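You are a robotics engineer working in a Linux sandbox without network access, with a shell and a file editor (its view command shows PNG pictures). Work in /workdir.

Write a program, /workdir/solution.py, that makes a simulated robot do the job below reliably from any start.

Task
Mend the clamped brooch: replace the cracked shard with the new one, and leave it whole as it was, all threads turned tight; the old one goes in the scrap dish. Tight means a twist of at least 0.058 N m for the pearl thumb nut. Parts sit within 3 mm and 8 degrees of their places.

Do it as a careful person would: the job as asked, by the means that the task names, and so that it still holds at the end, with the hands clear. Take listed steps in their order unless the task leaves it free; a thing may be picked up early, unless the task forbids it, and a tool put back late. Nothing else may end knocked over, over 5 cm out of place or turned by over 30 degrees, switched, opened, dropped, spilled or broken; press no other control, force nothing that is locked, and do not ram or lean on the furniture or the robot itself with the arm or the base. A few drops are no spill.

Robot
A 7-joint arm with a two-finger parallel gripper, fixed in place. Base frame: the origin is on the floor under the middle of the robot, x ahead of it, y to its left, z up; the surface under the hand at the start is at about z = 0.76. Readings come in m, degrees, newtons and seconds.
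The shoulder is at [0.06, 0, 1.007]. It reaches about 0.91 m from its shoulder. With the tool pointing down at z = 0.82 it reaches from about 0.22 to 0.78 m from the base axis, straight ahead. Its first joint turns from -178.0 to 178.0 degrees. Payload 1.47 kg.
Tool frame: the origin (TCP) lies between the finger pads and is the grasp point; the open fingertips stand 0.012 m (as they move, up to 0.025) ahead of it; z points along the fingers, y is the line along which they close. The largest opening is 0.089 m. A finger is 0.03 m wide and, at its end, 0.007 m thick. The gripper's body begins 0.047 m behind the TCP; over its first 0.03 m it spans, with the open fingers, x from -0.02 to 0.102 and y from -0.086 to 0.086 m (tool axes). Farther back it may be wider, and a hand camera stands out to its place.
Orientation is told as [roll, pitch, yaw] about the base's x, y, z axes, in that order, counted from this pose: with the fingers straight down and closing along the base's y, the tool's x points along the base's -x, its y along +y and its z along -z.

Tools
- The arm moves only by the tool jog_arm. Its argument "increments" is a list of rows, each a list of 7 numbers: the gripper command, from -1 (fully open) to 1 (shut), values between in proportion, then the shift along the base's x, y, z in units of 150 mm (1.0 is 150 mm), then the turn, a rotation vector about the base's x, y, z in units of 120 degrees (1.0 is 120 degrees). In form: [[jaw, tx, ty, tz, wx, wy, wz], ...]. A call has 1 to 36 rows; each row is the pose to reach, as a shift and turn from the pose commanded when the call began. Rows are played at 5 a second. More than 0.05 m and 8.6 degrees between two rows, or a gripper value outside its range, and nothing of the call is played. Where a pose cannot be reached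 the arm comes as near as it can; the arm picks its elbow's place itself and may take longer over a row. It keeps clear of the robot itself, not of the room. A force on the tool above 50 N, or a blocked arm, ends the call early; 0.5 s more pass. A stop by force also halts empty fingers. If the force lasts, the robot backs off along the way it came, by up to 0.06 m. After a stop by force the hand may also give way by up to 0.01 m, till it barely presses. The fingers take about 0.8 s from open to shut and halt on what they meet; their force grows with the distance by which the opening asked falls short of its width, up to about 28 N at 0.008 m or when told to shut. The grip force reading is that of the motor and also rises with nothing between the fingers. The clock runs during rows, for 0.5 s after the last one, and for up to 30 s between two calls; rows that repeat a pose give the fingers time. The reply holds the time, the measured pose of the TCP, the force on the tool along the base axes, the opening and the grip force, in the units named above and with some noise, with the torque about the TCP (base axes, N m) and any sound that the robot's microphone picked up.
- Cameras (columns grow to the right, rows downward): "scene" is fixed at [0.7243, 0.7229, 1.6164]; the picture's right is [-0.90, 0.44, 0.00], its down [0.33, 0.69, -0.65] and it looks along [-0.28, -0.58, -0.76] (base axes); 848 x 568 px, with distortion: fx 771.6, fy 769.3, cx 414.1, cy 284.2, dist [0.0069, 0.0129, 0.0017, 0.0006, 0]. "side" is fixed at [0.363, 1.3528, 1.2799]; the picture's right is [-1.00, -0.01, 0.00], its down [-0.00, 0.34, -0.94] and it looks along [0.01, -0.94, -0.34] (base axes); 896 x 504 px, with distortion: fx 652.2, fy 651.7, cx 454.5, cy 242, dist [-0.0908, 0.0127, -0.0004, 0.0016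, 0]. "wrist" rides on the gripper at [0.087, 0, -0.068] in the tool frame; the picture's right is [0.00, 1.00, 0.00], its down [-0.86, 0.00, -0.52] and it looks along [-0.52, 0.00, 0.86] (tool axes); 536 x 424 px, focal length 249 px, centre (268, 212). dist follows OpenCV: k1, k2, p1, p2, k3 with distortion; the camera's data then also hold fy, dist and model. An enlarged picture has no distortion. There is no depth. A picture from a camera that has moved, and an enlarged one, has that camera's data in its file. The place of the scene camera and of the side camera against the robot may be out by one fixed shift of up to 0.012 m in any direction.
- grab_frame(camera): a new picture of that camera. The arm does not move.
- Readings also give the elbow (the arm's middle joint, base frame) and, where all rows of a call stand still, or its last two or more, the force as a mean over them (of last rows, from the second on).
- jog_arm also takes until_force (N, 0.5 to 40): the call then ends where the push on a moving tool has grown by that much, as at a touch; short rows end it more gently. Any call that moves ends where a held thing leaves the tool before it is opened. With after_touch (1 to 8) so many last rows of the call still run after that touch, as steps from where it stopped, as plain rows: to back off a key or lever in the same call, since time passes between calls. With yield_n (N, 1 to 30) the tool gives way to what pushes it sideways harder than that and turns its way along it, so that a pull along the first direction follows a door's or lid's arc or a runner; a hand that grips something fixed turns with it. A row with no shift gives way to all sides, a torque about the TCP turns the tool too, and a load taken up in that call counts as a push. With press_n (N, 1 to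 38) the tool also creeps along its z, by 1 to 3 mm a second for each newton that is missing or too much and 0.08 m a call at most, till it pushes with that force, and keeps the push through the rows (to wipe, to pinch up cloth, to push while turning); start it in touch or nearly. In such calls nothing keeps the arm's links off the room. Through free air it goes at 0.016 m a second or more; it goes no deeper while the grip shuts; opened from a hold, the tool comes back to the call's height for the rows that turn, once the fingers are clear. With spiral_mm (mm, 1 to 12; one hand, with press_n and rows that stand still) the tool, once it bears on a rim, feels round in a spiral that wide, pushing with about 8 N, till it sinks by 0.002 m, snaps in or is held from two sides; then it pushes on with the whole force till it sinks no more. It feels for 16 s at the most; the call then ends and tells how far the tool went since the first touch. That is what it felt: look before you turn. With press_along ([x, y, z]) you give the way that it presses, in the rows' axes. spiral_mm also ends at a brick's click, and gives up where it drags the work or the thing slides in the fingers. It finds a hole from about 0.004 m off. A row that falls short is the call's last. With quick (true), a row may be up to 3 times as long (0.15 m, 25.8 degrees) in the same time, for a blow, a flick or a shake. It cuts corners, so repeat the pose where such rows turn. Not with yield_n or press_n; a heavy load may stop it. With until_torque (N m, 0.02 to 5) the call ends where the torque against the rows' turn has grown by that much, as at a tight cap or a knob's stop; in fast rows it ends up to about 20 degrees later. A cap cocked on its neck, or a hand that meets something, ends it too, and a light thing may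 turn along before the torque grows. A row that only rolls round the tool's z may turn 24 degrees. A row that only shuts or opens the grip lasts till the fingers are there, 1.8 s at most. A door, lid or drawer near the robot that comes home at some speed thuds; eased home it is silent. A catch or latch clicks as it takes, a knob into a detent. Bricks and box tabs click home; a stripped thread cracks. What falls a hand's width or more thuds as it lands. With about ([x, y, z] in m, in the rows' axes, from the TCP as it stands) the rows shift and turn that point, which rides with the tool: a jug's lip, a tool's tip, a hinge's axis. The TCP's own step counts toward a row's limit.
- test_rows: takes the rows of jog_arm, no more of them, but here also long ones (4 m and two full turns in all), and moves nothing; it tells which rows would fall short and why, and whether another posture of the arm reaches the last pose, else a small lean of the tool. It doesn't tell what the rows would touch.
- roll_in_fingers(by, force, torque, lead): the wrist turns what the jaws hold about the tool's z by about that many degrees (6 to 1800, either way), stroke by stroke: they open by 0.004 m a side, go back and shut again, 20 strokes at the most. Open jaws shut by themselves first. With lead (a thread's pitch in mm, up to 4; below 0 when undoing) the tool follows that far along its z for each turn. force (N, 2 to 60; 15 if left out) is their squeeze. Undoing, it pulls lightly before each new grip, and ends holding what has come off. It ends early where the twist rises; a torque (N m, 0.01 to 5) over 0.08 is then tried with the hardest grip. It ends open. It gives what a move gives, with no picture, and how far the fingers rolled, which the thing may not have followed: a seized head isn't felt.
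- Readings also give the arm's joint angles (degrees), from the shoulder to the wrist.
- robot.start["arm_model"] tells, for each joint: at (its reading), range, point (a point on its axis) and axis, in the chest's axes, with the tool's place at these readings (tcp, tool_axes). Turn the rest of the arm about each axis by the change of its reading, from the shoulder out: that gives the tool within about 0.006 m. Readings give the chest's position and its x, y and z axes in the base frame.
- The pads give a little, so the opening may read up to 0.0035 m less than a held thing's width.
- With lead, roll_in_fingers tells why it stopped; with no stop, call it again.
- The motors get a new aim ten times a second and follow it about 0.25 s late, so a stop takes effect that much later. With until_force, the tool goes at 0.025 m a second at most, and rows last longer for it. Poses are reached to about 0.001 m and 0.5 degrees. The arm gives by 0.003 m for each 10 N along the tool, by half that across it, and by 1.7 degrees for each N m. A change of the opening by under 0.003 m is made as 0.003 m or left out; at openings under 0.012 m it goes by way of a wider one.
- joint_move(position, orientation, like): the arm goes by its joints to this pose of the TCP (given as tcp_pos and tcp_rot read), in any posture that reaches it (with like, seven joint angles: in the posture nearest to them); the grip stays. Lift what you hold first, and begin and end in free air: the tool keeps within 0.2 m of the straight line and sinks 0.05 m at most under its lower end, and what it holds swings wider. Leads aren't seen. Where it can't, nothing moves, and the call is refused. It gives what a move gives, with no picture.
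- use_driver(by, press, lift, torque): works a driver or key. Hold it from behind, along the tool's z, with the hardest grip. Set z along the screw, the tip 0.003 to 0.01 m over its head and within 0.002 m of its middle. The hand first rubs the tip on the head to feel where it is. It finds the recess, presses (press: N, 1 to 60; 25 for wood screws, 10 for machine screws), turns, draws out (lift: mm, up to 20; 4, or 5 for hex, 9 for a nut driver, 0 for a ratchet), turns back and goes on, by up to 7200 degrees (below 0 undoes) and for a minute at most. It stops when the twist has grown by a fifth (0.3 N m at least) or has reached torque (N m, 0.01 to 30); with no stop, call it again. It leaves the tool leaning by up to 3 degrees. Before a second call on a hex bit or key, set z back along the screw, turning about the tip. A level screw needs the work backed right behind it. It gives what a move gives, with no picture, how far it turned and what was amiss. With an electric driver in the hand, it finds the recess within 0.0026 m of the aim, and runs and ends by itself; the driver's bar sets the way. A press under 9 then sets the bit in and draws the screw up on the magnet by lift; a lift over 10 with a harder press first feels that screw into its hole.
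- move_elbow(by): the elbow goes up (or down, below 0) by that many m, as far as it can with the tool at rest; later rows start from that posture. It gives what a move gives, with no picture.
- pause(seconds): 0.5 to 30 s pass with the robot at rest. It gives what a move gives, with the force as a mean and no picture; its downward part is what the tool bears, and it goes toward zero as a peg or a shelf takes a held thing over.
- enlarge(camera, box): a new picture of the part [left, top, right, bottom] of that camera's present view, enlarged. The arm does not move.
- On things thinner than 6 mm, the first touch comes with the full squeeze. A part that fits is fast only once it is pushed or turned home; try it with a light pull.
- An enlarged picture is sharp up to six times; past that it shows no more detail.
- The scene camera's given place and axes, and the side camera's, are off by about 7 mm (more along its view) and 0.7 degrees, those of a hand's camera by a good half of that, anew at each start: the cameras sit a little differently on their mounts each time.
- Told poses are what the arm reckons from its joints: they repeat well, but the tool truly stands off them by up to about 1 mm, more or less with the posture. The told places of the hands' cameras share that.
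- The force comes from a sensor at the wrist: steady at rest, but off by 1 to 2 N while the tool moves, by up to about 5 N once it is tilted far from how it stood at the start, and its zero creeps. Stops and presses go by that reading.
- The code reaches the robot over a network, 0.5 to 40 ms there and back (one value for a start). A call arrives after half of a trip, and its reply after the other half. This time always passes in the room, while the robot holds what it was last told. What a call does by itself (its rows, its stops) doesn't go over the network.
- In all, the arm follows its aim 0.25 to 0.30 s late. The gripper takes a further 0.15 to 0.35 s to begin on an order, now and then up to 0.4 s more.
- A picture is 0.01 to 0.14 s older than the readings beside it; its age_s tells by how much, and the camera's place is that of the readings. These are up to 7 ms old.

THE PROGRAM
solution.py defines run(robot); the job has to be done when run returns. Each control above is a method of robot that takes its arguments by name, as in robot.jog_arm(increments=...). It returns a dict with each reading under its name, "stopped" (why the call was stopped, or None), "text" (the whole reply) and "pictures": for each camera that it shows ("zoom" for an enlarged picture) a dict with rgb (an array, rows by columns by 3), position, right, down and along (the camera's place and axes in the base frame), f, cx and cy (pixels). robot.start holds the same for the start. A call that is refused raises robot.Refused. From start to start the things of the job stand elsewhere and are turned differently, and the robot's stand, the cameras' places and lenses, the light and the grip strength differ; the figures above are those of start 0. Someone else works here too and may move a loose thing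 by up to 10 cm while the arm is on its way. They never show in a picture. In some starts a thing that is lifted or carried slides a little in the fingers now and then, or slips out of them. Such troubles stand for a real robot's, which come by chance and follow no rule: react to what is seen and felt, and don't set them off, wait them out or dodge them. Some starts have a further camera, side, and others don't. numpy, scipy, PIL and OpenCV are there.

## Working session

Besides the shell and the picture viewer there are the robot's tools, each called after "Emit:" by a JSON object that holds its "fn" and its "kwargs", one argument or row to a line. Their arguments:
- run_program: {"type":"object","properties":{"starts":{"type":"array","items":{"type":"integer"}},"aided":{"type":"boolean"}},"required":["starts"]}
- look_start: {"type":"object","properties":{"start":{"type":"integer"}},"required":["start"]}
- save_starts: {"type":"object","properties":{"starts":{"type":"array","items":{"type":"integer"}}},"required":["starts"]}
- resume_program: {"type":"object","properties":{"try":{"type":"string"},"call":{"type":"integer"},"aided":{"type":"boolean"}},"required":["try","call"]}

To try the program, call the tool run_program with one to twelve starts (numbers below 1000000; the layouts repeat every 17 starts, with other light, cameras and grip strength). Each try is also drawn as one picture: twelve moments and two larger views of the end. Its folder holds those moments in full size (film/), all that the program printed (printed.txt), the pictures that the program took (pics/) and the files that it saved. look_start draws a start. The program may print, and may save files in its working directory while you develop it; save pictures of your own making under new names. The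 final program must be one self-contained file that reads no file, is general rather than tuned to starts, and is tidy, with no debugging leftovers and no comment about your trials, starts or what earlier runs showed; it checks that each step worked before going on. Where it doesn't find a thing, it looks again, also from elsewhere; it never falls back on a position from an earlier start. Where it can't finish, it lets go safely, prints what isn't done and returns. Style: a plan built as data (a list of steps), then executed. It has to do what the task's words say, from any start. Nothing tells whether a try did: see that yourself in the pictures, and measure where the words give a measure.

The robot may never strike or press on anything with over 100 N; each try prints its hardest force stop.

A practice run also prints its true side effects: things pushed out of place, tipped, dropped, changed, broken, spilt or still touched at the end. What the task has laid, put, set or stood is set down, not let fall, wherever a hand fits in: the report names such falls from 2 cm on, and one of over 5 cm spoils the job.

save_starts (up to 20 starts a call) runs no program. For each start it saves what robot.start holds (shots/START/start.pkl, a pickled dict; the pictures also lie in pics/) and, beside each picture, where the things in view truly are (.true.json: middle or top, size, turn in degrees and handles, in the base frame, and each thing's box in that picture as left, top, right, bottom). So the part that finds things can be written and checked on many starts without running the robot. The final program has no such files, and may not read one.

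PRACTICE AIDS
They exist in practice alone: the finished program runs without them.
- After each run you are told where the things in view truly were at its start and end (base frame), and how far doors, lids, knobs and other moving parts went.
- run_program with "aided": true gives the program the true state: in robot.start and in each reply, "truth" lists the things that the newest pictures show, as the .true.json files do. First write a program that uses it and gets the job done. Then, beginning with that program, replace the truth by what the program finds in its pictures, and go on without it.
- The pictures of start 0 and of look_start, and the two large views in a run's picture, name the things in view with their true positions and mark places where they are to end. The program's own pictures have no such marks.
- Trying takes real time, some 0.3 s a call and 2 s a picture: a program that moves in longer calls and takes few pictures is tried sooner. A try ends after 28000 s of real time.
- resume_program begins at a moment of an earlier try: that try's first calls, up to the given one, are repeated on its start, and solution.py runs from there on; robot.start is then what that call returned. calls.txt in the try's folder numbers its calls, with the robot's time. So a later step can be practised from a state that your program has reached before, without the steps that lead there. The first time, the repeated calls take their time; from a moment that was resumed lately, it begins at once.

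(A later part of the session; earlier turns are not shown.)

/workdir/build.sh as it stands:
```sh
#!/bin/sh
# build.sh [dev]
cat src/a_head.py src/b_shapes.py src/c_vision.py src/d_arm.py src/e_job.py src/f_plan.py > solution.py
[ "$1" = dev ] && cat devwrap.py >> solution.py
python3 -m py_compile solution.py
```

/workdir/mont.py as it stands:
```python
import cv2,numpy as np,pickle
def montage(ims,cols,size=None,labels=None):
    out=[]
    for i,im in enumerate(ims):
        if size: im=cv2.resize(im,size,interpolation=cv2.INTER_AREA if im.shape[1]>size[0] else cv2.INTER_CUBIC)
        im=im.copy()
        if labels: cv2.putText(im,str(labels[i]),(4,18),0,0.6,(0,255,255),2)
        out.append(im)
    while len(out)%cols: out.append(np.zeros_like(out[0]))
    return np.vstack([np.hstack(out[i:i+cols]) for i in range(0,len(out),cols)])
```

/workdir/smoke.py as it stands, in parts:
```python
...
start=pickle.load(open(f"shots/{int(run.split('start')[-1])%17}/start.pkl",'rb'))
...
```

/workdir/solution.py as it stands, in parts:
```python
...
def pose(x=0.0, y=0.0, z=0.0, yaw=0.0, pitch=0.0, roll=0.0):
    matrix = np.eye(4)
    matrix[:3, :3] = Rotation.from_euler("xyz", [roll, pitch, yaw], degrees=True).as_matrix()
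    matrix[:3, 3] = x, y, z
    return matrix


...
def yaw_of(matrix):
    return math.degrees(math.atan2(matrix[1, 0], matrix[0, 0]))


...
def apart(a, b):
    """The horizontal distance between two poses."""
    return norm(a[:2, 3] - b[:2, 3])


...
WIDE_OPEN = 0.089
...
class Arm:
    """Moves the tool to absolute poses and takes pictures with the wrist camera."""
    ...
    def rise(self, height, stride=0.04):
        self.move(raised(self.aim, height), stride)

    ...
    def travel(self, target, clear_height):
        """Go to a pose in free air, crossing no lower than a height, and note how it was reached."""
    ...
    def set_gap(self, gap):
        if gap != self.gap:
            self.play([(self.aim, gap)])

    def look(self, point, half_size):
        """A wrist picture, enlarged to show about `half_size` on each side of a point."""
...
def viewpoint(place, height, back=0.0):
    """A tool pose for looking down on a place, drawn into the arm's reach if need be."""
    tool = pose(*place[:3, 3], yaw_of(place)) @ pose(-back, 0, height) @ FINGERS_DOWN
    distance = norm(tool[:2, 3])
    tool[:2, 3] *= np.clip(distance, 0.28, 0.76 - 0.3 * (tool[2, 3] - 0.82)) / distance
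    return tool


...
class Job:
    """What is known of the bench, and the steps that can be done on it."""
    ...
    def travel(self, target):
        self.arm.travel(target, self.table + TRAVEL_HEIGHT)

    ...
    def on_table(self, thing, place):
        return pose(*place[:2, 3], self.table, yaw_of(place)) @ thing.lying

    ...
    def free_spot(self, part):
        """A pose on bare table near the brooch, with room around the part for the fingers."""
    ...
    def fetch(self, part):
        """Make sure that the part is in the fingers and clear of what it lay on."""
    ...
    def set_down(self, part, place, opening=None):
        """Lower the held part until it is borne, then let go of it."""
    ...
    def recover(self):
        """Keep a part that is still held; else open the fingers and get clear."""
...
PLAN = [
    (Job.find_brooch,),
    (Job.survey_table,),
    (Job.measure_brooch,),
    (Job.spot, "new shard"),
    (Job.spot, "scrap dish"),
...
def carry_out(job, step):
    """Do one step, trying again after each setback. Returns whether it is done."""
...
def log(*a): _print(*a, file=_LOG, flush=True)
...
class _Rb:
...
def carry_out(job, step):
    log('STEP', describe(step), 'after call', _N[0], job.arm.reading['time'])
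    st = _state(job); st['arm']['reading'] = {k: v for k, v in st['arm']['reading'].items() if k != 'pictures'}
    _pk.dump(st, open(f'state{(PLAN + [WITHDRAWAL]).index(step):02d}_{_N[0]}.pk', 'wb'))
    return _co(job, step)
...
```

Emit:
{"fn": "run_program", "kwargs": {
  "starts": [200,201,202,203,206,210,211,213]
}}

```text
start 200: the program ran to its end; ended at 775 s after 349 calls; force stops 0; side effects: none; picture: runs/027_start200/film.png
truly, at the start (base frame, m): new shard middle [0.372, 0.333, 0.774], turned -78.0 degrees; jewelled spoon middle [0.45, 0.385, 0.798], turned -90.0 degrees; leaf spray middle [0.45, 0.413, 0.806], turned -90.0 degrees; pearl thumb nut middle [0.45, 0.433, 0.811], turned -90.0 degrees; pearl thumb nut middle [0.45, 0.393, 0.811], turned -90.0 degrees; cracked shard middle [0.45, 0.413, 0.793], turned -90.0 degrees; scrap dish top [0.338, 0.515, 0.764], turned -72.0 degrees; wood blank middle [0.55, 0.15, 0.763], turned -87.0 degrees; wood blank middle [0.55, 0.26, 0.763], turned -94.0 degrees; shard rest middle [0.372, 0.333, 0.765], turned -82.0 degrees; sponge middle [0.65, 0.17, 0.776]
truly, at the end (base frame, m): new shard middle [0.451, 0.413, 0.793], turned -90.0 degrees; jewelled spoon middle [0.45, 0.386, 0.798], turned -90.0 degrees; leaf spray middle [0.45, 0.413, 0.806], turned -90.0 degrees; pearl thumb nut middle [0.45, 0.433, 0.811], turned -31.0 degrees; pearl thumb nut middle [0.45, 0.393, 0.811], turned -34.0 degrees; cracked shard middle [0.338, 0.515, 0.767], turned -72.0 degrees; scrap dish top [0.338, 0.515, 0.764], turned -72.0 degrees; shard rest middle [0.372, 0.333, 0.765], turned -82.0 degrees; wood blank middle [0.55, 0.26, 0.763], turned -94.0 degrees; scrap dish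 middle [0.338, 0.515, 0.768], turned -72.0 degrees; polishing cloth middle [0.61, 0.49, 0.761], its own corners [[0.532, 0.553, 0.761], [0.546, 0.415, 0.761], [0.684, 0.431, 0.761], [0.668, 0.568, 0.761]], 96% lying open; wood blank middle [0.55, 0.15, 0.763], turned -87.0 degrees; sponge middle [0.65, 0.17, 0.776]; pliers middle [0.748, 0.468, 0.768], turned -85.0 degrees; glue brush middle [0.735, 0.23, 0.765], turned -82.0 degrees; magnifying glass middle [0.84, 0.28, 0.769], turned -86.0 degrees
truly, parts that move: dial turns from 0 (shut) to 355 (open) degrees: 0 at the start, 0 to 0 on the way, 0 at the end; cement box flap turns from 0 (shut) to 150 (open) degrees: -0 at the start, -0 to -0 on the way, -0 at the end
The brooch is mended.

start 201: the program ran to its end; ended at 496 s after 273 calls; force stops 0; side effects: none; picture: runs/027_start201/film.png
truly, at the start (base frame, m): new shard middle [0.287, 0.445, 0.774], turned -70.0 degrees; jewelled spoon middle [0.4, 0.485, 0.798], turned -90.0 degrees; leaf spray middle [0.4, 0.513, 0.806], turned -90.0 degrees; pearl thumb nut middle [0.4, 0.533, 0.811], turned -90.0 degrees; pearl thumb nut middle [0.4, 0.493, 0.811], turned -90.0 degrees; cracked shard middle [0.4, 0.513, 0.793], turned -90.0 degrees; scrap dish top [0.304, 0.605, 0.764], turned -81.0 degrees; shard rest middle [0.287, 0.445, 0.765], turned -74.0 degrees; scrap dish middle [0.304, 0.605, 0.768], turned -81.0 degrees
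truly, at the end (base frame, m): new shard middle [0.287, 0.445, 0.774], turned -70.0 degrees; jewelled spoon middle [0.344, 0.246, 0.764], turned -90.0 degrees; leaf spray middle [0.272, 0.306, 0.766], turned -90.0 degrees; pearl thumb nut middle [0.481, 0.456, 0.768], turned -52.0 degrees; pearl thumb nut middle [0.408, 0.313, 0.768], turned -55.0 degrees; cracked shard middle [0.428, 0.514, 0.788], turned -30.0 degrees; scrap dish top [0.304, 0.605, 0.764], turned -81.0 degrees; shard rest middle [0.287, 0.445, 0.765], turned -74.0 degrees; wood blank middle [0.5, 0.36, 0.763], turned -94.0 degrees; wood blank middle [0.5, 0.25, 0.763], turned -87.0 degrees; sponge middle [0.6, 0.27, 0.776]; scrap dish middle [0.304, 0.605, 0.768], turned -81.0 degrees; polishing cloth middle [0.56, 0.59, 0.761], its own corners [[0.482, 0.653, 0.761], [0.496, 0.515, 0.761], [0.634, 0.531, 0.761], [0.618, 0.668, 0.761]], 96% lying open; glue brush middle [0.685, 0.33, 0.765], turned -82.0 degrees; pliers middle [0.698, 0.568, 0.768], turned -85.0 degrees; cement box flap middle [0.67, 0.096, 0.771], turned to -0.0 degrees (shut 0.0, open 150.0)
truly, parts that move: dial turns from 0 (shut) to 355 (open) degrees: 0 at the start, 0 to 0 on the way, 0 at the end; cement box flap turns from 0 (shut) to 150 (open) degrees: -0 at the start, -0 to -0 on the way, -0 at the end
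scrap cracked shard: stopped in row 1: the held thing left the tool; the commanded pose is now the measured one
scrap cracked shard: the cracked shard is nowhere to be seen
scrap cracked shard: the cracked shard is nowhere to be seen
scrap cracked shard: the cracked shard is nowhere to be seen
scrap cracked shard: the cracked shard is nowhere to be seen
Not done: scrap cracked shard, mount new shard, mount spoon, mount leaf spray, screw on inner nut, screw on outer nut, prove tight inner nut, prove tight outer nut, inspect

start 202: the program ran to its end; ended at 770 s after 349 calls; force stops 0; side effects: none; picture: runs/027_start202/film.png
truly, at the start (base frame, m): new shard middle [0.413, 0.316, 0.774], turned -105.0 degrees; jewelled spoon middle [0.5, 0.385, 0.798], turned -90.0 degrees; leaf spray middle [0.5, 0.413, 0.806], turned -90.0 degrees; pearl thumb nut middle [0.5, 0.433, 0.811], turned -90.0 degrees; pearl thumb nut middle [0.5, 0.393, 0.811], turned -90.0 degrees; cracked shard middle [0.5, 0.413, 0.793], turned -90.0 degrees; scrap dish top [0.402, 0.509, 0.764], turned -82.0 degrees; wood blank middle [0.6, 0.15, 0.763], turned -87.0 degrees; shard rest middle [0.413, 0.316, 0.765], turned -109.0 degrees; wood blank middle [0.6, 0.26, 0.763], turned -94.0 degrees; sponge middle [0.7, 0.17, 0.776]; cement box flap middle [0.77, -0.004, 0.771], turned to -0.0 degrees (shut 0.0, open 150.0); glue brush middle [0.785, 0.23, 0.765], turned -82.0 degrees
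truly, at the end (base frame, m): new shard middle [0.5, 0.413, 0.793], turned -90.0 degrees; jewelled spoon middle [0.5, 0.385, 0.798], turned -90.0 degrees; leaf spray middle [0.5, 0.414, 0.806], turned -90.0 degrees; pearl thumb nut middle [0.5, 0.433, 0.811], turned -12.0 degrees; pearl thumb nut middle [0.5, 0.393, 0.811], turned -35.0 degrees; cracked shard middle [0.401, 0.51, 0.767], turned -82.0 degrees; scrap dish top [0.402, 0.509, 0.764], turned -82.0 degrees; shard rest middle [0.413, 0.316, 0.765], turned -109.0 degrees; wood blank middle [0.6, 0.26, 0.763], turned -94.0 degrees; scrap dish middle [0.402, 0.509, 0.768], turned -82.0 degrees; polishing cloth middle [0.66, 0.49, 0.761], its own corners [[0.582, 0.553, 0.761], [0.596, 0.415, 0.761], [0.734, 0.431, 0.761], [0.718, 0.568, 0.761]], 96% lying open; wood blank middle [0.6, 0.15, 0.763], turned -87.0 degrees; sponge middle [0.7, 0.17, 0.776]; pliers middle [0.797, 0.468, 0.768], turned -85.0 degrees; glue brush middle [0.785, 0.23, 0.765], turned -82.0 degrees; magnifying glass middle [0.89, 0.28, 0.769], turned -86.0 degrees
truly, parts that move: cement box flap turns from 0 (shut) to 150 (open) degrees: -0 at the start, -0 to -0 on the way, -0 at the end; dial turns from 0 (shut) to 355 (open) degrees: 0 at the start, 0 to 0 on the way, 0 at the end
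The brooch is mended.

start 203: the program ran to its end; ended at 770 s after 347 calls; force stops 0; side effects: none; picture: runs/027_start203/film.png
truly, at the start (base frame, m): new shard middle [0.296, 0.478, 0.774], turned -83.0 degrees; jewelled spoon middle [0.4, 0.485, 0.798], turned -90.0 degrees; leaf spray middle [0.4, 0.513, 0.806], turned -90.0 degrees; pearl thumb nut middle [0.4, 0.533, 0.811], turned -90.0 degrees; pearl thumb nut middle [0.4, 0.493, 0.811], turned -90.0 degrees; cracked shard middle [0.4, 0.513, 0.793], turned -90.0 degrees; scrap dish top [0.309, 0.619, 0.764], turned -90.0 degrees; shard rest middle [0.296, 0.478, 0.765], turned -87.0 degrees; scrap dish middle [0.309, 0.619, 0.768], turned -90.0 degrees
truly, at the end (base frame, m): new shard middle [0.4, 0.513, 0.793], turned -90.0 degrees; jewelled spoon middle [0.401, 0.485, 0.798], turned -90.0 degrees; leaf spray middle [0.4, 0.513, 0.806], turned -90.0 degrees; pearl thumb nut middle [0.4, 0.533, 0.811], turned -34.0 degrees; pearl thumb nut middle [0.4, 0.493, 0.811], turned -99.0 degrees; cracked shard middle [0.31, 0.62, 0.767], turned -91.0 degrees; scrap dish top [0.309, 0.619, 0.764], turned -90.0 degrees; shard rest middle [0.296, 0.478, 0.765], turned -87.0 degrees; wood blank middle [0.5, 0.36, 0.763], turned -94.0 degrees; scrap dish middle [0.309, 0.619, 0.768], turned -90.0 degrees; polishing cloth middle [0.56, 0.59, 0.761], its own corners [[0.482, 0.653, 0.761], [0.496, 0.515, 0.761], [0.634, 0.531, 0.761], [0.618, 0.668, 0.761]], 96% lying open; wood blank middle [0.5, 0.25, 0.763], turned -87.0 degrees; sponge middle [0.6, 0.27, 0.776]; pliers middle [0.698, 0.568, 0.768], turned -85.0 degrees; glue brush middle [0.685, 0.33, 0.765], turned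 -82.0 degrees; magnifying glass middle [0.79, 0.38, 0.769], turned -86.0 degrees
truly, parts that move: dial turns from 0 (shut) to 355 (open) degrees: 0 at the start, 0 to 0 on the way, 0 at the end; cement box flap turns from 0 (shut) to 150 (open) degrees: -0 at the start, -0 to -0 on the way, -0 at the end
The brooch is mended.

start 206: the program ran to its end; ended at 779 s after 349 calls; force stops 0; side effects: none; picture: runs/027_start206/film.png
truly, at the start (base frame, m): new shard middle [0.298, 0.444, 0.774], turned -93.0 degrees; jewelled spoon middle [0.45, 0.485, 0.798], turned -90.0 degrees; leaf spray middle [0.45, 0.513, 0.806], turned -90.0 degrees; pearl thumb nut middle [0.45, 0.533, 0.811], turned -90.0 degrees; pearl thumb nut middle [0.45, 0.493, 0.811], turned -90.0 degrees; cracked shard middle [0.45, 0.513, 0.793], turned -90.0 degrees; scrap dish top [0.378, 0.608, 0.764], turned -40.0 degrees; shard rest middle [0.298, 0.444, 0.765], turned -97.0 degrees
truly, at the end (base frame, m): new shard middle [0.449, 0.513, 0.793], turned -90.0 degrees; jewelled spoon middle [0.451, 0.485, 0.798], turned -90.0 degrees; leaf spray middle [0.451, 0.512, 0.806], turned -90.0 degrees; pearl thumb nut middle [0.45, 0.533, 0.811], turned -30.0 degrees; pearl thumb nut middle [0.45, 0.493, 0.811], turned -24.0 degrees; cracked shard middle [0.378, 0.607, 0.767], turned -42.0 degrees; scrap dish top [0.378, 0.608, 0.764], turned -40.0 degrees; wood blank middle [0.55, 0.36, 0.763], turned -94.0 degrees; shard rest middle [0.298, 0.444, 0.765], turned -97.0 degrees; scrap dish middle [0.378, 0.608, 0.768], turned -40.0 degrees; polishing cloth middle [0.61, 0.59, 0.761], its own corners [[0.532, 0.653, 0.761], [0.546, 0.515, 0.761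], [0.684, 0.531, 0.761], [0.668, 0.668, 0.761]], 96% lying open; wood blank middle [0.55, 0.25, 0.763], turned -87.0 degrees; sponge middle [0.65, 0.27, 0.776]; pliers middle [0.748, 0.568, 0.768], turned -85.0 degrees; glue brush middle [0.735, 0.33, 0.765], turned -82.0 degrees; magnifying glass middle [0.84, 0.38, 0.769], turned -86.0 degrees
truly, parts that move: dial turns from 0 (shut) to 355 (open) degrees: 0 at the start, 0 to 0 on the way, 0 at the end; cement box flap turns from 0 (shut) to 150 (open) degrees: -0 at the start, -0 to -0 on the way, -0 at the end
The brooch is mended.

start 210: the program ran to its end; ended at 767 s after 350 calls; force stops 0; side effects: none; picture: runs/027_start210/film.png
truly, at the start (base frame, m): new shard middle [0.336, 0.413, 0.774], turned -87.0 degrees; jewelled spoon middle [0.45, 0.435, 0.798], turned -90.0 degrees; leaf spray middle [0.45, 0.463, 0.806], turned -90.0 degrees; pearl thumb nut middle [0.45, 0.483, 0.811], turned -90.0 degrees; pearl thumb nut middle [0.45, 0.443, 0.811], turned -90.0 degrees; cracked shard middle [0.45, 0.463, 0.793], turned -90.0 degrees; scrap dish top [0.323, 0.573, 0.764], turned -85.0 degrees; wood blank middle [0.55, 0.2, 0.763], turned -87.0 degrees
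truly, at the end (base frame, m): new shard middle [0.45, 0.463, 0.793], turned -90.0 degrees; jewelled spoon middle [0.45, 0.436, 0.798], turned -90.0 degrees; leaf spray middle [0.451, 0.463, 0.806], turned -90.0 degrees; pearl thumb nut middle [0.45, 0.483, 0.811], turned -37.0 degrees; pearl thumb nut middle [0.45, 0.443, 0.811], turned -31.0 degrees; cracked shard middle [0.324, 0.573, 0.767], turned -87.0 degrees; scrap dish top [0.323, 0.573, 0.764], turned -85.0 degrees; shard rest middle [0.336, 0.413, 0.765], turned -91.0 degrees; wood blank middle [0.55, 0.31, 0.763], turned -94.0 degrees; polishing cloth middle [0.61, 0.54, 0.761], its own corners [[0.532, 0.603, 0.761], [0.546, 0.465, 0.761], [0.684, 0.481, 0.761], [0.668, 0.618, 0.761]], 96% lying open; scrap dish middle [0.323, 0.573, 0.768], turned -85.0 degrees; wood blank middle [0.55, 0.2, 0.763], turned -87.0 degrees; sponge middle [0.65, 0.22, 0.776]; pliers middle [0.748, 0.518, 0.768], turned -85.0 degrees; glue brush middle [0.735, 0.28, 0.765], turned -82.0 degrees; magnifying glass middle [0.84, 0.33, 0.769], turned -86.0 degrees
truly, parts that move: dial turns from 0 (shut) to 355 (open) degrees: 0 at the start, 0 to 0 on the way, 0 at the end; cement box flap turns from 0 (shut) to 150 (open) degrees: -0 at the start, -0 to -0 on the way, -0 at the end
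The brooch is mended.

start 211: the program ran to its end; ended at 765 s after 349 calls; force stops 0; side effects: none; picture: runs/027_start211/film.png
truly, at the start (base frame, m): new shard middle [0.361, 0.491, 0.774], turned -92.0 degrees; jewelled spoon middle [0.45, 0.485, 0.798], turned -90.0 degrees; leaf spray middle [0.45, 0.513, 0.806], turned -90.0 degrees; pearl thumb nut middle [0.45, 0.533, 0.811], turned -90.0 degrees; pearl thumb nut middle [0.45, 0.493, 0.811], turned -90.0 degrees; cracked shard middle [0.45, 0.513, 0.793], turned -90.0 degrees; scrap dish top [0.334, 0.621, 0.764], turned -91.0 degrees; wood blank middle [0.55, 0.25, 0.763], turned -87.0 degrees; wood blank middle [0.55, 0.36, 0.763], turned -94.0 degrees; sponge middle [0.65, 0.27, 0.776]; shard rest middle [0.361, 0.491, 0.765], turned -96.0 degrees; glue brush middle [0.735, 0.33, 0.765], turned -82.0 degrees; cement box flap middle [0.72, 0.096, 0.771], turned to -0.0 degrees (shut 0.0, open 150.0)
truly, at the end (base frame, m): new shard middle [0.45, 0.513, 0.793], turned -90.0 degrees; jewelled spoon middle [0.451, 0.486, 0.798], turned -90.0 degrees; leaf spray middle [0.45, 0.514, 0.806], turned -90.0 degrees; pearl thumb nut middle [0.45, 0.533, 0.811], turned -35.0 degrees; pearl thumb nut middle [0.45, 0.493, 0.811], turned -6.0 degrees; cracked shard middle [0.334, 0.622, 0.767], turned -92.0 degrees; scrap dish top [0.334, 0.621, 0.764], turned -91.0 degrees; shard rest middle [0.361, 0.491, 0.765], turned -96.0 degrees; wood blank middle [0.55, 0.36, 0.763], turned -94.0 degrees; scrap dish middle [0.334, 0.621, 0.768], turned -91.0 degrees; polishing cloth middle [0.61, 0.59, 0.761], its own corners [[0.532, 0.653, 0.761], [0.546, 0.515, 0.761],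 [0.684, 0.531, 0.761], [0.668, 0.668, 0.761]], 96% lying open; wood blank middle [0.55, 0.25, 0.763], turned -87.0 degrees; sponge middle [0.65, 0.27, 0.776]; pliers middle [0.747, 0.568, 0.768], turned -85.0 degrees; glue brush middle [0.735, 0.33, 0.765], turned -82.0 degrees; magnifying glass middle [0.84, 0.38, 0.769], turned -86.0 degrees
truly, parts that move: cement box flap turns from 0 (shut) to 150 (open) degrees: -0 at the start, -0 to -0 on the way, -0 at the end; dial turns from 0 (shut) to 355 (open) degrees: 0 at the start, 0 to 0 on the way, 0 at the end
The brooch is mended.

start 213: the program ran to its end; ended at 788 s after 357 calls; force stops 0; side effects: none; picture: runs/027_start213/film.png
truly, at the start (base frame, m): new shard middle [0.37, 0.419, 0.774], turned -70.0 degrees; jewelled spoon middle [0.5, 0.485, 0.798], turned -90.0 degrees; leaf spray middle [0.5, 0.513, 0.806], turned -90.0 degrees; pearl thumb nut middle [0.5, 0.533, 0.811], turned -90.0 degrees; pearl thumb nut middle [0.5, 0.493, 0.811], turned -90.0 degrees; cracked shard middle [0.5, 0.513, 0.793], turned -90.0 degrees; scrap dish top [0.368, 0.617, 0.764], turned -91.0 degrees
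truly, at the end (base frame, m): new shard middle [0.5, 0.512, 0.793], turned -90.0 degrees; jewelled spoon middle [0.5, 0.485, 0.798], turned -90.0 degrees; leaf spray middle [0.5, 0.512, 0.806], turned -90.0 degrees; pearl thumb nut middle [0.5, 0.533, 0.811], turned -34.0 degrees; pearl thumb nut middle [0.5, 0.493, 0.811], turned -38.0 degrees; cracked shard middle [0.368, 0.617, 0.767], turned -93.0 degrees; scrap dish top [0.368, 0.617, 0.764], turned -91.0 degrees; shard rest middle [0.37, 0.419, 0.765], turned -74.0 degrees; wood blank middle [0.6, 0.36, 0.763], turned -94.0 degrees; scrap dish middle [0.368, 0.617, 0.768], turned -91.0 degrees; polishing cloth middle [0.66, 0.59, 0.761], its own corners [[0.582, 0.653, 0.761], [0.596, 0.515, 0.761], [0.734, 0.531, 0.761], [0.718, 0.668, 0.761]], 96% lying open; wood blank middle [0.6, 0.25, 0.763], turned -87.0 degrees; sponge middle [0.7, 0.27, 0.776]; pliers middle [0.798, 0.568, 0.768], turned -85.0 degrees; glue brush middle [0.785, 0.33, 0.765], turned -82.0 degrees; magnifying glass middle [0.89, 0.38, 0.769], turned -86.0 degrees
truly, parts that move: cement box flap turns from 0 (shut) to 150 (open) degrees: -0 at the start, -0 to -0 on the way, -0 at the end
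The brooch is mended.
```

```bash
cd /workdir; sed -n '/STEP scrap/,$p' runs/027_start201/log.txt | cut -c1-190 | head -32; cat show.py
```

```text
STEP scrap cracked shard after call 154 361.4
   jog 155 362.8 1 [] z 59.0 e [-0.5  0.1  0.1] F [-0.4, 0.1, -0.2] w 0.0581 0.0 
   jog 156 363.6 1 [] z 97.2 e [-0.3  0.3 -0.2] F [-0.8, -0.3, -0.3] w 0.0581 0.1 
   jog 157 365.8 8 [] z 97.7 e [0.5 0.8 0.3] F [0.0, 0.5, 0.0] w 0.0581 0.1 
   jog 158 366.6 1 [] z 77.8 e [-0.2  0.3 -0.2] F [-0.7, 0.4, 0.1] w 0.0581 0.1 
   jog 159 371.3 21 ['until_force'] z 54.0 e [0.  0.1 0. ] F [-0.2, 0.4, -0.1] w 0.0581 0.0 
   jog 160 373.1 1 [] z 53.9 e [-0.1  0.1 -0.1] F [-0.3, 0.5, 0.0] w 0.0441 28.0 
  LOOK 16 call 161
    find SHARD [0.8, 0.8, 0.35, 0.3] 0.83 [399.1 512.1 789.4] [-0.   0.1 -0.4]
   jog 162 375.6 9 [] z 78.5 e [0.6 0.2 0.5] F [-0.4, 0.6, -0.1] w 0.0441 28.2 
   jog 163 376.4 1 [] z 96.2 e [ 0.2 -0.3 -1.2] F [-0.7, 0.1, -0.8] w 0.0437 0.1 
   jog 164 377.1 3 [] z 99.8 e [ 70.5 -34.3  -9.6] F [0.0, -0.3, 0.1] w 0.0027 2.0 stopped in row 1: the held thing left the tool; the commanded pose is now the measured one
SETBACK scrap cracked shard: stopped in row 1: the held thing left the tool; the commanded pose is now the measured one
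   jog 165 378.3 1 [] z 100.0 e [-0.2  0.3  0.2] F [-0.5, 0.0, -0.2] w 0.0082 0.1 
   jog 166 379.1 1 [] z 100.0 e [-0.2  0.2  0.2] F [-0.5, 0.0, -0.1] w 0.0082 0.3 
   jog 167 380.0 1 [] z 109.6 e [-0.3 -0.3  0.2] F [-0.4, -0.3, 0.0] w 0.0082 0.2 
   jog 168 381.4 1 [] z 109.6 e [-0.2 -0.3  0.2] F [-0.4, 0.3, 0.1] w 0.0885 0.1 
  LOOK 17 call 169
    find SHARD [0.26, 0.24, 0.23, 0.1] 0.17 [393.7 517.1 759.4] [ -3.9 -11.6   0.5]
   jog 170 382.7 2 [] z 169.3 e [-0.8  0.4 -0.1] F [-0.6, 0.5, 0.0] w 0.0885 0.0 
  LOOK 18 call 171
    find SHARD [0.51, 0.44, 0.45, 0.37] 0.63 [279.3 433.1 759.4] [-86.9 103.2  22.7]
   jog 172 385.4 5 [] z 110.3 e [-0.1  0.9  0.9] F [-0.3, 0.6, 0.1] w 0.0885 0.0 
  LOOK 19 call 173
    find SHARD [0.45, 0.34, 0.3, 0.12] 1.0 [287.6 444.6 759.4] [  7.2 -12.1  -0.7]
   jog 174 388.2 10 [] z 109.0 e [ 0.3  0.4 -0.4] F [-0.3, 0.0, -0.1] w 0.0885 0.0 
  LOOK 20 call 175
    find SHARD [0.19, 0.16, 0.15, 0.18] 0.65 [428.5 486.8 759.4] [-5.  -9.2 10.7]
   jog 176 391.2 7 [] z 168.7 e [ 0.4 -0.9 -0.7] F [-0.3, 0.4, 0.1] w 0.0885 0.1 
  LOOK 21 call 177
    find SHARD [0.52, 0.38, 0.36, 0.34] 1.0 [287.9 434.2 759.4] [-85.9 -45.4  20.6]
   jog 178 393.7 4 [] z 109.3 e [ 0.3 -0.2 -0.1] F [-0.2, 0.2, 0.0] w 0.0885 0.1 
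import sys,glob,pickle,cv2
from mont import montage
# show.py cols w  pattern...
cols=int(sys.argv[1]); w=int(sys.argv[2]); F=[f for p in sys.argv[3:] for f in sorted(glob.glob(p))]
cv2.imwrite('v/a.png',montage([pickle.load(open(f,'rb'))['rgb'][...,::-1] for f in F],cols,(w,w*424//536),[f.split('start')[1][:-4] for f in F]))
```

View /workdir/runs/027_start201/film.png

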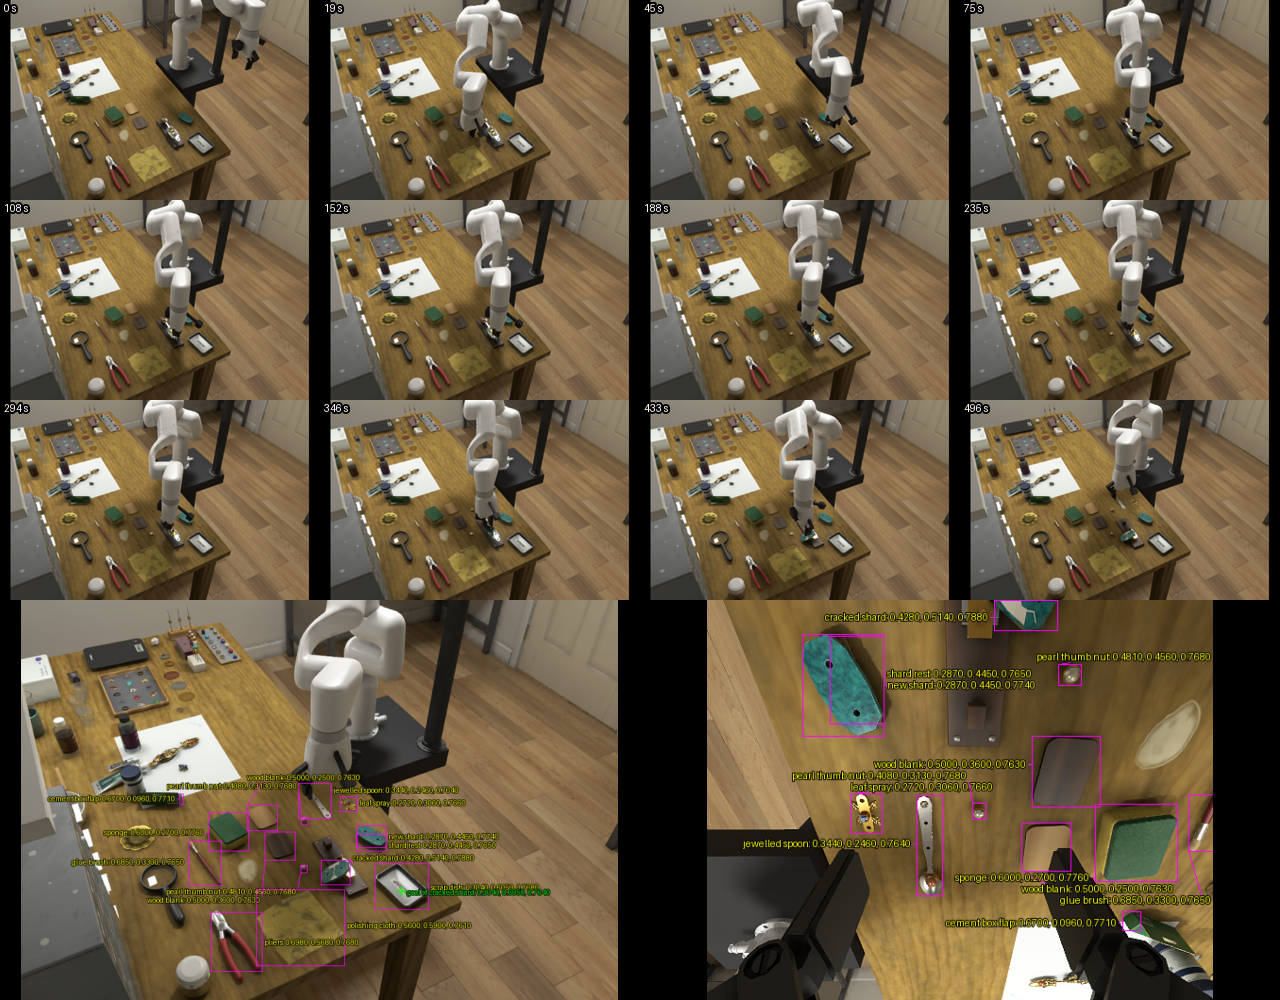

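```bash
cd /workdir && python3 show.py 4 400 'runs/027_start201/01[678].pkl' 'runs/027_start201/020.pkl'; grep -h -A3 "call 16[1-4]\|^16[1-4]\b" runs/027_start201/calls.txt | cut -c1-200 | head; grep -c SETBACK runs/027_*/log.txt; grep -h SOUND runs/027_*/log.txt | sort | uniq -c | head; grep -h spiral runs/027_*/log.txt | cut -c1-150
```

```text
161 373.1 s enlarge
162 375.6 s jog_arm
163 376.4 s jog_arm
164 377.1 s jog_arm
165 378.3 s jog_arm
166 379.1 s jog_arm
167 380.0 s jog_arm
runs/027_start200/log.txt:1
runs/027_start201/log.txt:6
runs/027_start202/log.txt:1
runs/027_start203/log.txt:1
runs/027_start206/log.txt:1
runs/027_start210/log.txt:1
runs/027_start211/log.txt:1
runs/027_start213/log.txt:1
   jog 214 442.7 2 ['press_n', 'spiral_mm', 'press_along'] z 61.7 e [ -0.9  -1.5 -11. ] F [0.5, 0.5, 0.3] w 0.0067 27.8 stopped in row 2: it sank and 
   jog 235 471.4 2 ['press_n', 'spiral_mm', 'press_along'] z 68.0 e [ 0.2 -0.5 -9.3] F [0.9, -0.4, 0.5] w 0.012 27.9 stopped in row 2: it sank and bea
   jog 235 480.4 2 ['press_n', 'spiral_mm', 'press_along'] z 67.5 e [-0.  -1.4 -9.1] F [-0.9, 0.4, 0.7] w 0.0119 27.8 stopped in row 2: it sank and be
   jog 235 466.8 2 ['press_n', 'spiral_mm', 'press_along'] z 67.5 e [-1.1 -0.3 -9.5] F [1.0, -0.3, 0.3] w 0.0121 27.1 stopped in row 2: it sank and be
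   jog 235 485.6 2 ['press_n', 'spiral_mm', 'press_along'] z 67.2 e [-1.1 -1.6 -4.1] F [0.5, 0.3, 1.1] w 0.0119 27.9 stopped in row 2: it sank and bea
```

View /workdir/v/a.png

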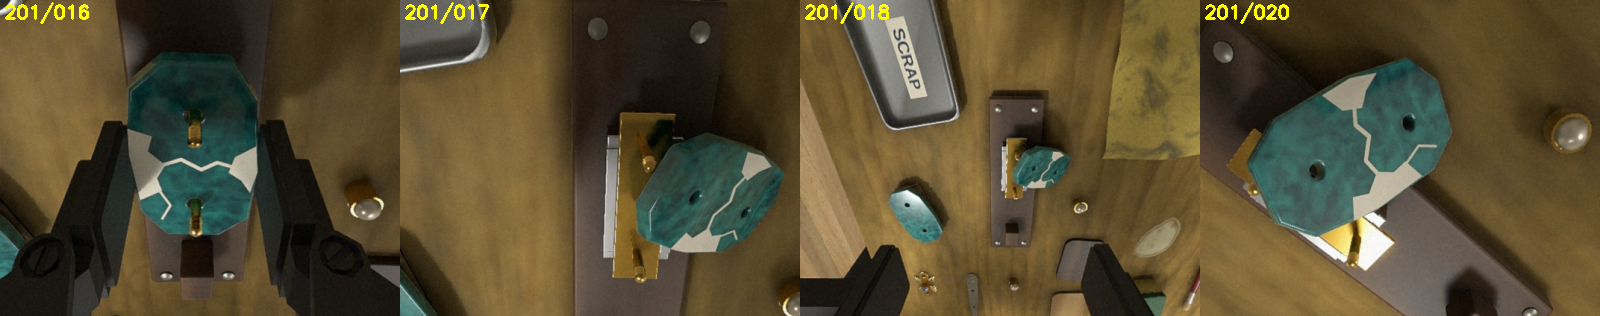

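```bash
cd /workdir && export OMP_NUM_THREADS=1 OPENBLAS_NUM_THREADS=1 && cp -r src src_027 && cat > dropwrap.py <<'E'

# ======== drop survey
import random as _rd
_D = dict(job=None, mode=None)
class _Dropped(Exception): pass
_play2 = Arm.play
def _pd(s, rows, quick=False, **k):
    job = _D['job']
    if job and job.held and _D['mode'] and not k and apart(s.aim, rows[-1][0]) > .02:
        part = job.held; n = len(rows)
        if _D['mode'] == 'rise': rows = [(s.aim, part.width + .02)] * 3
        else:
            i = _rd.randrange(n); rows = [(t, g if j < i else part.width + .02) for j, (t, g) in enumerate(rows)][:i + 3]
        log('DROP', part.name, _D['mode']); _D['mode'] = None
        _play2(s, rows); raise _Dropped()
    return _play2(s, rows, quick, **k)
Arm.play = _pd
def run(robot):
    robot = _Rb(robot); job = _D['job'] = Job(robot); _rd.seed(str(robot.start['tcp_pos']))
    for step in PLAN[:6]: carry_out(job, step)
    for name in ('outer nut', 'inner nut', 'leaf spray', 'spoon', 'cracked shard', 'new shard'):
        part = job.things[name]; _D['mode'] = _rd.choice(['rise', 'rise', 'cross']); mode = _D['mode']
        try:
            job.fetch(part)
            job.set_down(part, job.free_spot(part))
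        except _Dropped: pass
        except Setback as e: log('FAILED', name, e); job.recover(); continue
        at = job.on_table(part, job.arm.tool @ part.hold); job.held = None; part.place = None
        job.arm.rise(.02); job.arm.set_gap(WIDE_OPEN)
        at = pose(*at[:3, 3], yaw_of(job.brooch)); first = _N[1] + 1
        for yaw, h in ((0, .17), (-60, .12), (60, .12)):
            job.travel(viewpoint(at @ pose(yaw=yaw), h)); job.arm.look(at[:3, 3], .12)
        _pk.dump(dict(name=name, mode=mode, at=at, first=first, brooch=job.brooch, table=job.table, truth=robot.last.get('truth')), open(f'drop{first:03d}.pk', 'wb'))
E
./build.sh dev; cat dropwrap.py >> solution.py; python3 smoke.py 027_start200 | tail -3
```

```text
calls 68 looks 21
```

Emit:
{"fn": "run_program", "kwargs": {
  "starts": [204,212,214,216,218,222],
  "aided": true
}}

```text
start 204: the program ran to its end; ended at 391 s after 186 calls; force stops 0; side effects: none; picture: runs/028_start204/film.png
truly, at the start (base frame, m): new shard middle [0.352, 0.211, 0.774], turned -79.0 degrees; jewelled spoon middle [0.45, 0.335, 0.798], turned -90.0 degrees; leaf spray middle [0.45, 0.363, 0.806], turned -90.0 degrees; pearl thumb nut middle [0.45, 0.383, 0.811], turned -90.0 degrees; pearl thumb nut middle [0.45, 0.343, 0.811], turned -90.0 degrees; cracked shard middle [0.45, 0.363, 0.793], turned -90.0 degrees; scrap dish top [0.341, 0.446, 0.764], turned -87.0 degrees; shard rest middle [0.352, 0.211, 0.765], turned -83.0 degrees; wood blank middle [0.55, 0.1, 0.763], turned -87.0 degrees; wood blank middle [0.55, 0.21, 0.763], turned -94.0 degrees; sponge middle [0.65, 0.12, 0.776]; glue brush middle [0.735, 0.18, 0.765], turned -82.0 degrees; scrap dish middle [0.341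, 0.446, 0.768], turned -87.0 degrees; cement box flap middle [0.72, -0.054, 0.771], turned to -0.0 degrees (shut 0.0, open 150.0); polishing cloth middle [0.61, 0.44, 0.761], its own corners [[0.532, 0.503, 0.761], [0.546, 0.365, 0.761], [0.684, 0.381, 0.761], [0.668, 0.518, 0.761]], 96% lying open
truly, at the end (base frame, m): new shard middle [0.345, 0.111, 0.763], turned -88.0 degrees; jewelled spoon middle [0.449, 0.323, 0.808], turned -95.0 degrees; leaf spray middle [0.454, 0.348, 0.82], turned -95.0 degrees; pearl thumb nut middle [0.453, 0.362, 0.827], turned -20.0 degrees; pearl thumb nut middle [0.406, 0.297, 0.768], turned -67.0 degrees; cracked shard middle [0.452, 0.362, 0.809], turned -96.0 degrees; scrap dish top [0.341, 0.446, 0.764], turned -87.0 degrees; shard rest middle [0.352, 0.211, 0.765], turned -83.0 degrees; wood blank middle [0.55, 0.1, 0.763], turned -87.0 degrees; wood blank middle [0.55, 0.21, 0.763], turned -94.0 degrees; sponge middle [0.65, 0.12, 0.776]; cement box flap middle [0.72, -0.054, 0.771], turned to -0.0 degrees (shut 0.0, open 150.0); scrap dish middle [0.341, 0.446, 0.768], turned -87.0 degrees; glue brush middle [0.735, 0.18, 0.765], turned -82.0 degrees
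truly, parts that move: cement box flap turns from 0 (shut) to 150 (open) degrees: -0 at the start, -0 to -0 on the way, -0 at the end; dial turns from 0 (shut) to 355 (open) degrees: 0 at the start, 0 to 0 on the way, 0 at the end

start 212: the program ran to its end; ended at 384 s after 188 calls; force stops 0; side effects: none; picture: runs/028_start212/film.png
truly, at the start (base frame, m): new shard middle [0.363, 0.296, 0.774], turned -71.0 degrees; jewelled spoon middle [0.45, 0.385, 0.798], turned -90.0 degrees; leaf spray middle [0.45, 0.413, 0.806], turned -90.0 degrees; pearl thumb nut middle [0.45, 0.433, 0.811], turned -90.0 degrees; pearl thumb nut middle [0.45, 0.393, 0.811], turned -90.0 degrees; cracked shard middle [0.45, 0.413, 0.793], turned -90.0 degrees; scrap dish top [0.338, 0.494, 0.764], turned -87.0 degrees; scrap dish middle [0.338, 0.494, 0.768], turned -87.0 degrees; shard rest middle [0.363, 0.296, 0.765], turned -75.0 degrees; wood blank middle [0.55, 0.26, 0.763], turned -94.0 degrees; polishing cloth middle [0.61, 0.49, 0.761], its own corners [[0.532, 0.553, 0.761], [0.546, 0.415, 0.761], [0.684, 0.431, 0.761], [0.668, 0.568, 0.761]], 96% lying open
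truly, at the end (base frame, m): new shard middle [0.362, 0.298, 0.774], turned -79.0 degrees; jewelled spoon middle [0.451, 0.385, 0.798], turned -90.0 degrees; leaf spray middle [0.45, 0.413, 0.806], turned -90.0 degrees; pearl thumb nut middle [0.45, 0.433, 0.815], turned -8.0 degrees; pearl thumb nut middle [0.45, 0.393, 0.815], turned 1.0 degrees; cracked shard middle [0.45, 0.413, 0.793], turned -90.0 degrees; scrap dish top [0.338, 0.494, 0.764], turned -87.0 degrees; shard rest middle [0.363, 0.296, 0.765], turned -75.0 degrees; wood blank middle [0.55, 0.26, 0.763], turned -94.0 degrees; scrap dish middle [0.338, 0.494, 0.768], turned -87.0 degrees; wood blank middle [0.55, 0.15, 0.763], turned -87.0 degrees; sponge middle [0.65, 0.17, 0.776]; polishing cloth middle [0.61, 0.49, 0.761], its own corners [[0.532, 0.553, 0.761], [0.546, 0.415, 0.761], [0.684, 0.431, 0.761], [0.668, 0.568, 0.761]], 96% lying open; glue brush middle [0.735, 0.23, 0.765], turned -82.0 degrees; pliers middle [0.748, 0.468, 0.768], turned -85.0 degrees
truly, parts that move: dial turns from 0 (shut) to 355 (open) degrees: 0 at the start, 0 to 0 on the way, 0 at the end; cement box flap turns from 0 (shut) to 150 (open) degrees: -0 at the start, -0 to -0 on the way, -0 at the end

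start 214: the program ran to its end; ended at 416 s after 204 calls; force stops 0; side effects: sb nut0 on the floor; sb shard old was dropped, not set down; picture: runs/028_start214/film.png
truly, at the start (base frame, m): new shard middle [0.293, 0.34, 0.774], turned -97.0 degrees; jewelled spoon middle [0.4, 0.385, 0.798], turned -90.0 degrees; leaf spray middle [0.4, 0.413, 0.806], turned -90.0 degrees; pearl thumb nut middle [0.4, 0.433, 0.811], turned -90.0 degrees; pearl thumb nut middle [0.4, 0.393, 0.811], turned -90.0 degrees; cracked shard middle [0.4, 0.413, 0.793], turned -90.0 degrees; scrap dish top [0.314, 0.51, 0.764], turned -89.0 degrees; wood blank middle [0.5, 0.15, 0.763], turned -87.0 degrees; wood blank middle [0.5, 0.26, 0.763], turned -94.0 degrees; sponge middle [0.6, 0.17, 0.776]; shard rest middle [0.293, 0.34, 0.765], turned -101.0 degrees
truly, at the end (base frame, m): new shard middle [0.419, 0.035, 0.768], turned -99.0 degrees; jewelled spoon middle [0.409, 0.142, 0.769], turned -92.0 degrees; leaf spray middle [0.423, 0.163, 0.776], turned -92.0 degrees; pearl thumb nut middle [0.053, 1.038, 0.008], turned 142.0 degrees; pearl thumb nut middle [0.53, 0.394, 0.768], turned -142.0 degrees; cracked shard middle [0.412, 0.166, 0.763], turned -94.0 degrees; scrap dish top [0.314, 0.51, 0.764], turned -89.0 degrees; wood blank middle [0.5, 0.15, 0.763], turned -87.0 degrees; sponge middle [0.6, 0.17, 0.776]; wood blank middle [0.5, 0.26, 0.763], turned -94.0 degrees; cement box flap middle [0.67, -0.004, 0.771], turned to -0.0 degrees (shut 0.0, open 150.0); cement box middle [0.717, -0.028, 0.783], turned -27.0 degrees; glue brush middle [0.685, 0.23, 0.765], turned -82.0 degrees; shard rest middle [0.293, 0.34, 0.765], turned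 -101.0 degrees; paper sheet middle [0.63, -0.202, 0.76], its own corners [[0.491, -0.025, 0.76], [0.491, -0.38, 0.76], [0.77, -0.38, 0.76], [0.77, -0.025, 0.76]], 100% lying open; scalloped plaque middle [0.807, 0.074, 0.762], turned -90.0 degrees
truly, parts that move: dial turns from 0 (shut) to 355 (open) degrees: 0 at the start, 0 to 0 on the way, 0 at the end; cement box flap turns from 0 (shut) to 150 (open) degrees: -0 at the start, -0 to -0 on the way, -0 at the end

start 216: the program ran to its end; ended at 399 s after 195 calls; force stops 0; side effects: none; picture: runs/028_start216/film.png
truly, at the start (base frame, m): new shard middle [0.328, 0.431, 0.774], turned -101.0 degrees; jewelled spoon middle [0.45, 0.435, 0.798], turned -90.0 degrees; leaf spray middle [0.45, 0.463, 0.806], turned -90.0 degrees; pearl thumb nut middle [0.45, 0.483, 0.811], turned -90.0 degrees; pearl thumb nut middle [0.45, 0.443, 0.811], turned -90.0 degrees; cracked shard middle [0.45, 0.463, 0.793], turned -90.0 degrees; scrap dish top [0.319, 0.558, 0.764], turned -76.0 degrees
truly, at the end (base frame, m): new shard middle [0.326, 0.432, 0.774], turned -106.0 degrees; jewelled spoon middle [0.445, 0.077, 0.768], turned -94.0 degrees; leaf spray middle [0.445, 0.094, 0.776], turned -97.0 degrees; pearl thumb nut middle [0.332, 0.497, 0.767], turned -74.0 degrees; pearl thumb nut middle [0.418, -0.041, 0.768], turned -87.0 degrees; cracked shard middle [0.444, 0.104, 0.763], turned -95.0 degrees; scrap dish top [0.319, 0.558, 0.764], turned -76.0 degrees; shard rest middle [0.328, 0.431, 0.765], turned -105.0 degrees; scrap dish middle [0.319, 0.558, 0.768], turned -76.0 degrees; wood blank middle [0.55, 0.31, 0.763], turned -94.0 degrees; polishing cloth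 middle [0.61, 0.54, 0.761], its own corners [[0.532, 0.603, 0.761], [0.546, 0.465, 0.761], [0.684, 0.481, 0.761], [0.668, 0.618, 0.761]], 96% lying open; wood blank middle [0.55, 0.2, 0.763], turned -87.0 degrees; sponge middle [0.65, 0.22, 0.776]; pliers middle [0.748, 0.518, 0.768], turned -85.0 degrees
truly, parts that move: dial turns from 0 (shut) to 355 (open) degrees: 0 at the start, 0 to 0 on the way, 0 at the end; cement box flap turns from 0 (shut) to 150 (open) degrees: -0 at the start, -0 to -0 on the way, -0 at the end

start 218: the program ran to its end; ended at 418 s after 204 calls; force stops 0; side effects: sb shard old was dropped, not set down; picture: runs/028_start218/film.png
truly, at the start (base frame, m): new shard middle [0.287, 0.445, 0.774], turned -70.0 degrees; jewelled spoon middle [0.4, 0.485, 0.798], turned -90.0 degrees; leaf spray middle [0.4, 0.513, 0.806], turned -90.0 degrees; pearl thumb nut middle [0.4, 0.533, 0.811], turned -90.0 degrees; pearl thumb nut middle [0.4, 0.493, 0.811], turned -90.0 degrees; cracked shard middle [0.4, 0.513, 0.793], turned -90.0 degrees; scrap dish top [0.304, 0.605, 0.764], turned -81.0 degrees; shard rest middle [0.287, 0.445, 0.765], turned -74.0 degrees; scrap dish middle [0.304, 0.605, 0.768], turned -81.0 degrees
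truly, at the end (base frame, m): new shard middle [0.41, 0.161, 0.763], turned -96.0 degrees; jewelled spoon middle [0.396, 0.439, 0.798], turned -89.0 degrees; leaf spray middle [0.397, 0.355, 0.766], turned -105.0 degrees; pearl thumb nut middle [0.434, 0.402, 0.767], turned -164.0 degrees; pearl thumb nut middle [0.477, 0.469, 0.768], turned -38.0 degrees; cracked shard middle [0.362, 0.499, 0.771], turned -88.0 degrees; scrap dish top [0.304, 0.605, 0.764], turned -81.0 degrees; wood blank middle [0.5, 0.25, 0.763], turned -87.0 degrees; sponge middle [0.6, 0.27, 0.776]; wood blank middle [0.5, 0.36, 0.763], turned -94.0 degrees; cement box flap middle [0.67, 0.096, 0.771], turned to -0.0 degrees (shut 0.0, open 150.0); cement box middle [0.717, 0.072, 0.783], turned -27.0 degrees; paper sheet middle [0.63, -0.102, 0.76], its own corners [[0.491, 0.075, 0.76], [0.491, -0.28, 0.76], [0.77, -0.28, 0.76], [0.77, 0.075, 0.76]], 100% lying open; glue brush middle [0.685, 0.33, 0.765], turned -82.0 degrees; shard rest middle [0.287, 0.445, 0.765], turned -74.0 degrees; scalloped plaque middle [0.807, 0.174, 0.762], turned -90.0 degrees
truly, parts that move: dial turns from 0 (shut) to 355 (open) degrees: 0 at the start, 0 to 0 on the way, 0 at the end; cement box flap turns from 0 (shut) to 150 (open) degrees: -0 at the start, -0 to -0 on the way, -0 at the end

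start 222: the program ran to its end; ended at 409 s after 197 calls; force stops 0; side effects: sb shard old was dropped, not set down; picture: runs/028_start222/film.png
truly, at the start (base frame, m): new shard middle [0.4, 0.498, 0.774], turned -71.0 degrees; jewelled spoon middle [0.5, 0.485, 0.798], turned -90.0 degrees; leaf spray middle [0.5, 0.513, 0.806], turned -90.0 degrees; pearl thumb nut middle [0.5, 0.533, 0.811], turned -90.0 degrees; pearl thumb nut middle [0.5, 0.493, 0.811], turned -90.0 degrees; cracked shard middle [0.5, 0.513, 0.793], turned -90.0 degrees; scrap dish top [0.375, 0.616, 0.764], turned -97.0 degrees; wood blank middle [0.6, 0.25, 0.763], turned -87.0 degrees; wood blank middle [0.6, 0.36, 0.763], turned -94.0 degrees; sponge middle [0.7, 0.27, 0.776]
truly, at the end (base frame, m): new shard middle [0.399, 0.498, 0.774], turned -77.0 degrees; jewelled spoon middle [0.492, 0.267, 0.768], turned -98.0 degrees; leaf spray middle [0.499, 0.281, 0.776], turned -106.0 degrees; pearl thumb nut middle [0.463, 0.507, 0.768], turned -19.0 degrees; pearl thumb nut middle [0.553, 0.23, 0.768], turned -67.0 degrees; cracked shard middle [0.495, 0.29, 0.763], turned -98.0 degrees; scrap dish top [0.375, 0.616, 0.764], turned -97.0 degrees; shard rest middle [0.4, 0.497, 0.765], turned -75.0 degrees; scrap dish middle [0.375, 0.616, 0.768], turned -97.0 degrees; wood blank middle [0.6, 0.36, 0.763], turned -94.0 degrees; polishing cloth middle [0.66, 0.59, 0.761], its own corners [[0.582, 0.653, 0.761], [0.596, 0.515, 0.761], [0.734, 0.531, 0.761], [0.718, 0.668, 0.761]], 96% lying open; wood blank middle [0.6, 0.25, 0.763], turned -87.0 degrees; sponge middle [0.7, 0.27, 0.776]; pliers middle [0.798, 0.568, 0.768], turned -85.0 degrees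; glue brush middle [0.785, 0.33, 0.765], turned -82.0 degrees
truly, parts that move: dial turns from 0 (shut) to 355 (open) degrees: 0 at the start, 0 to 0 on the way, 0 at the end; cement box flap turns from 0 (shut) to 150 (open) degrees: -0 at the start, -0 to -0 on the way, -0 at the end
```

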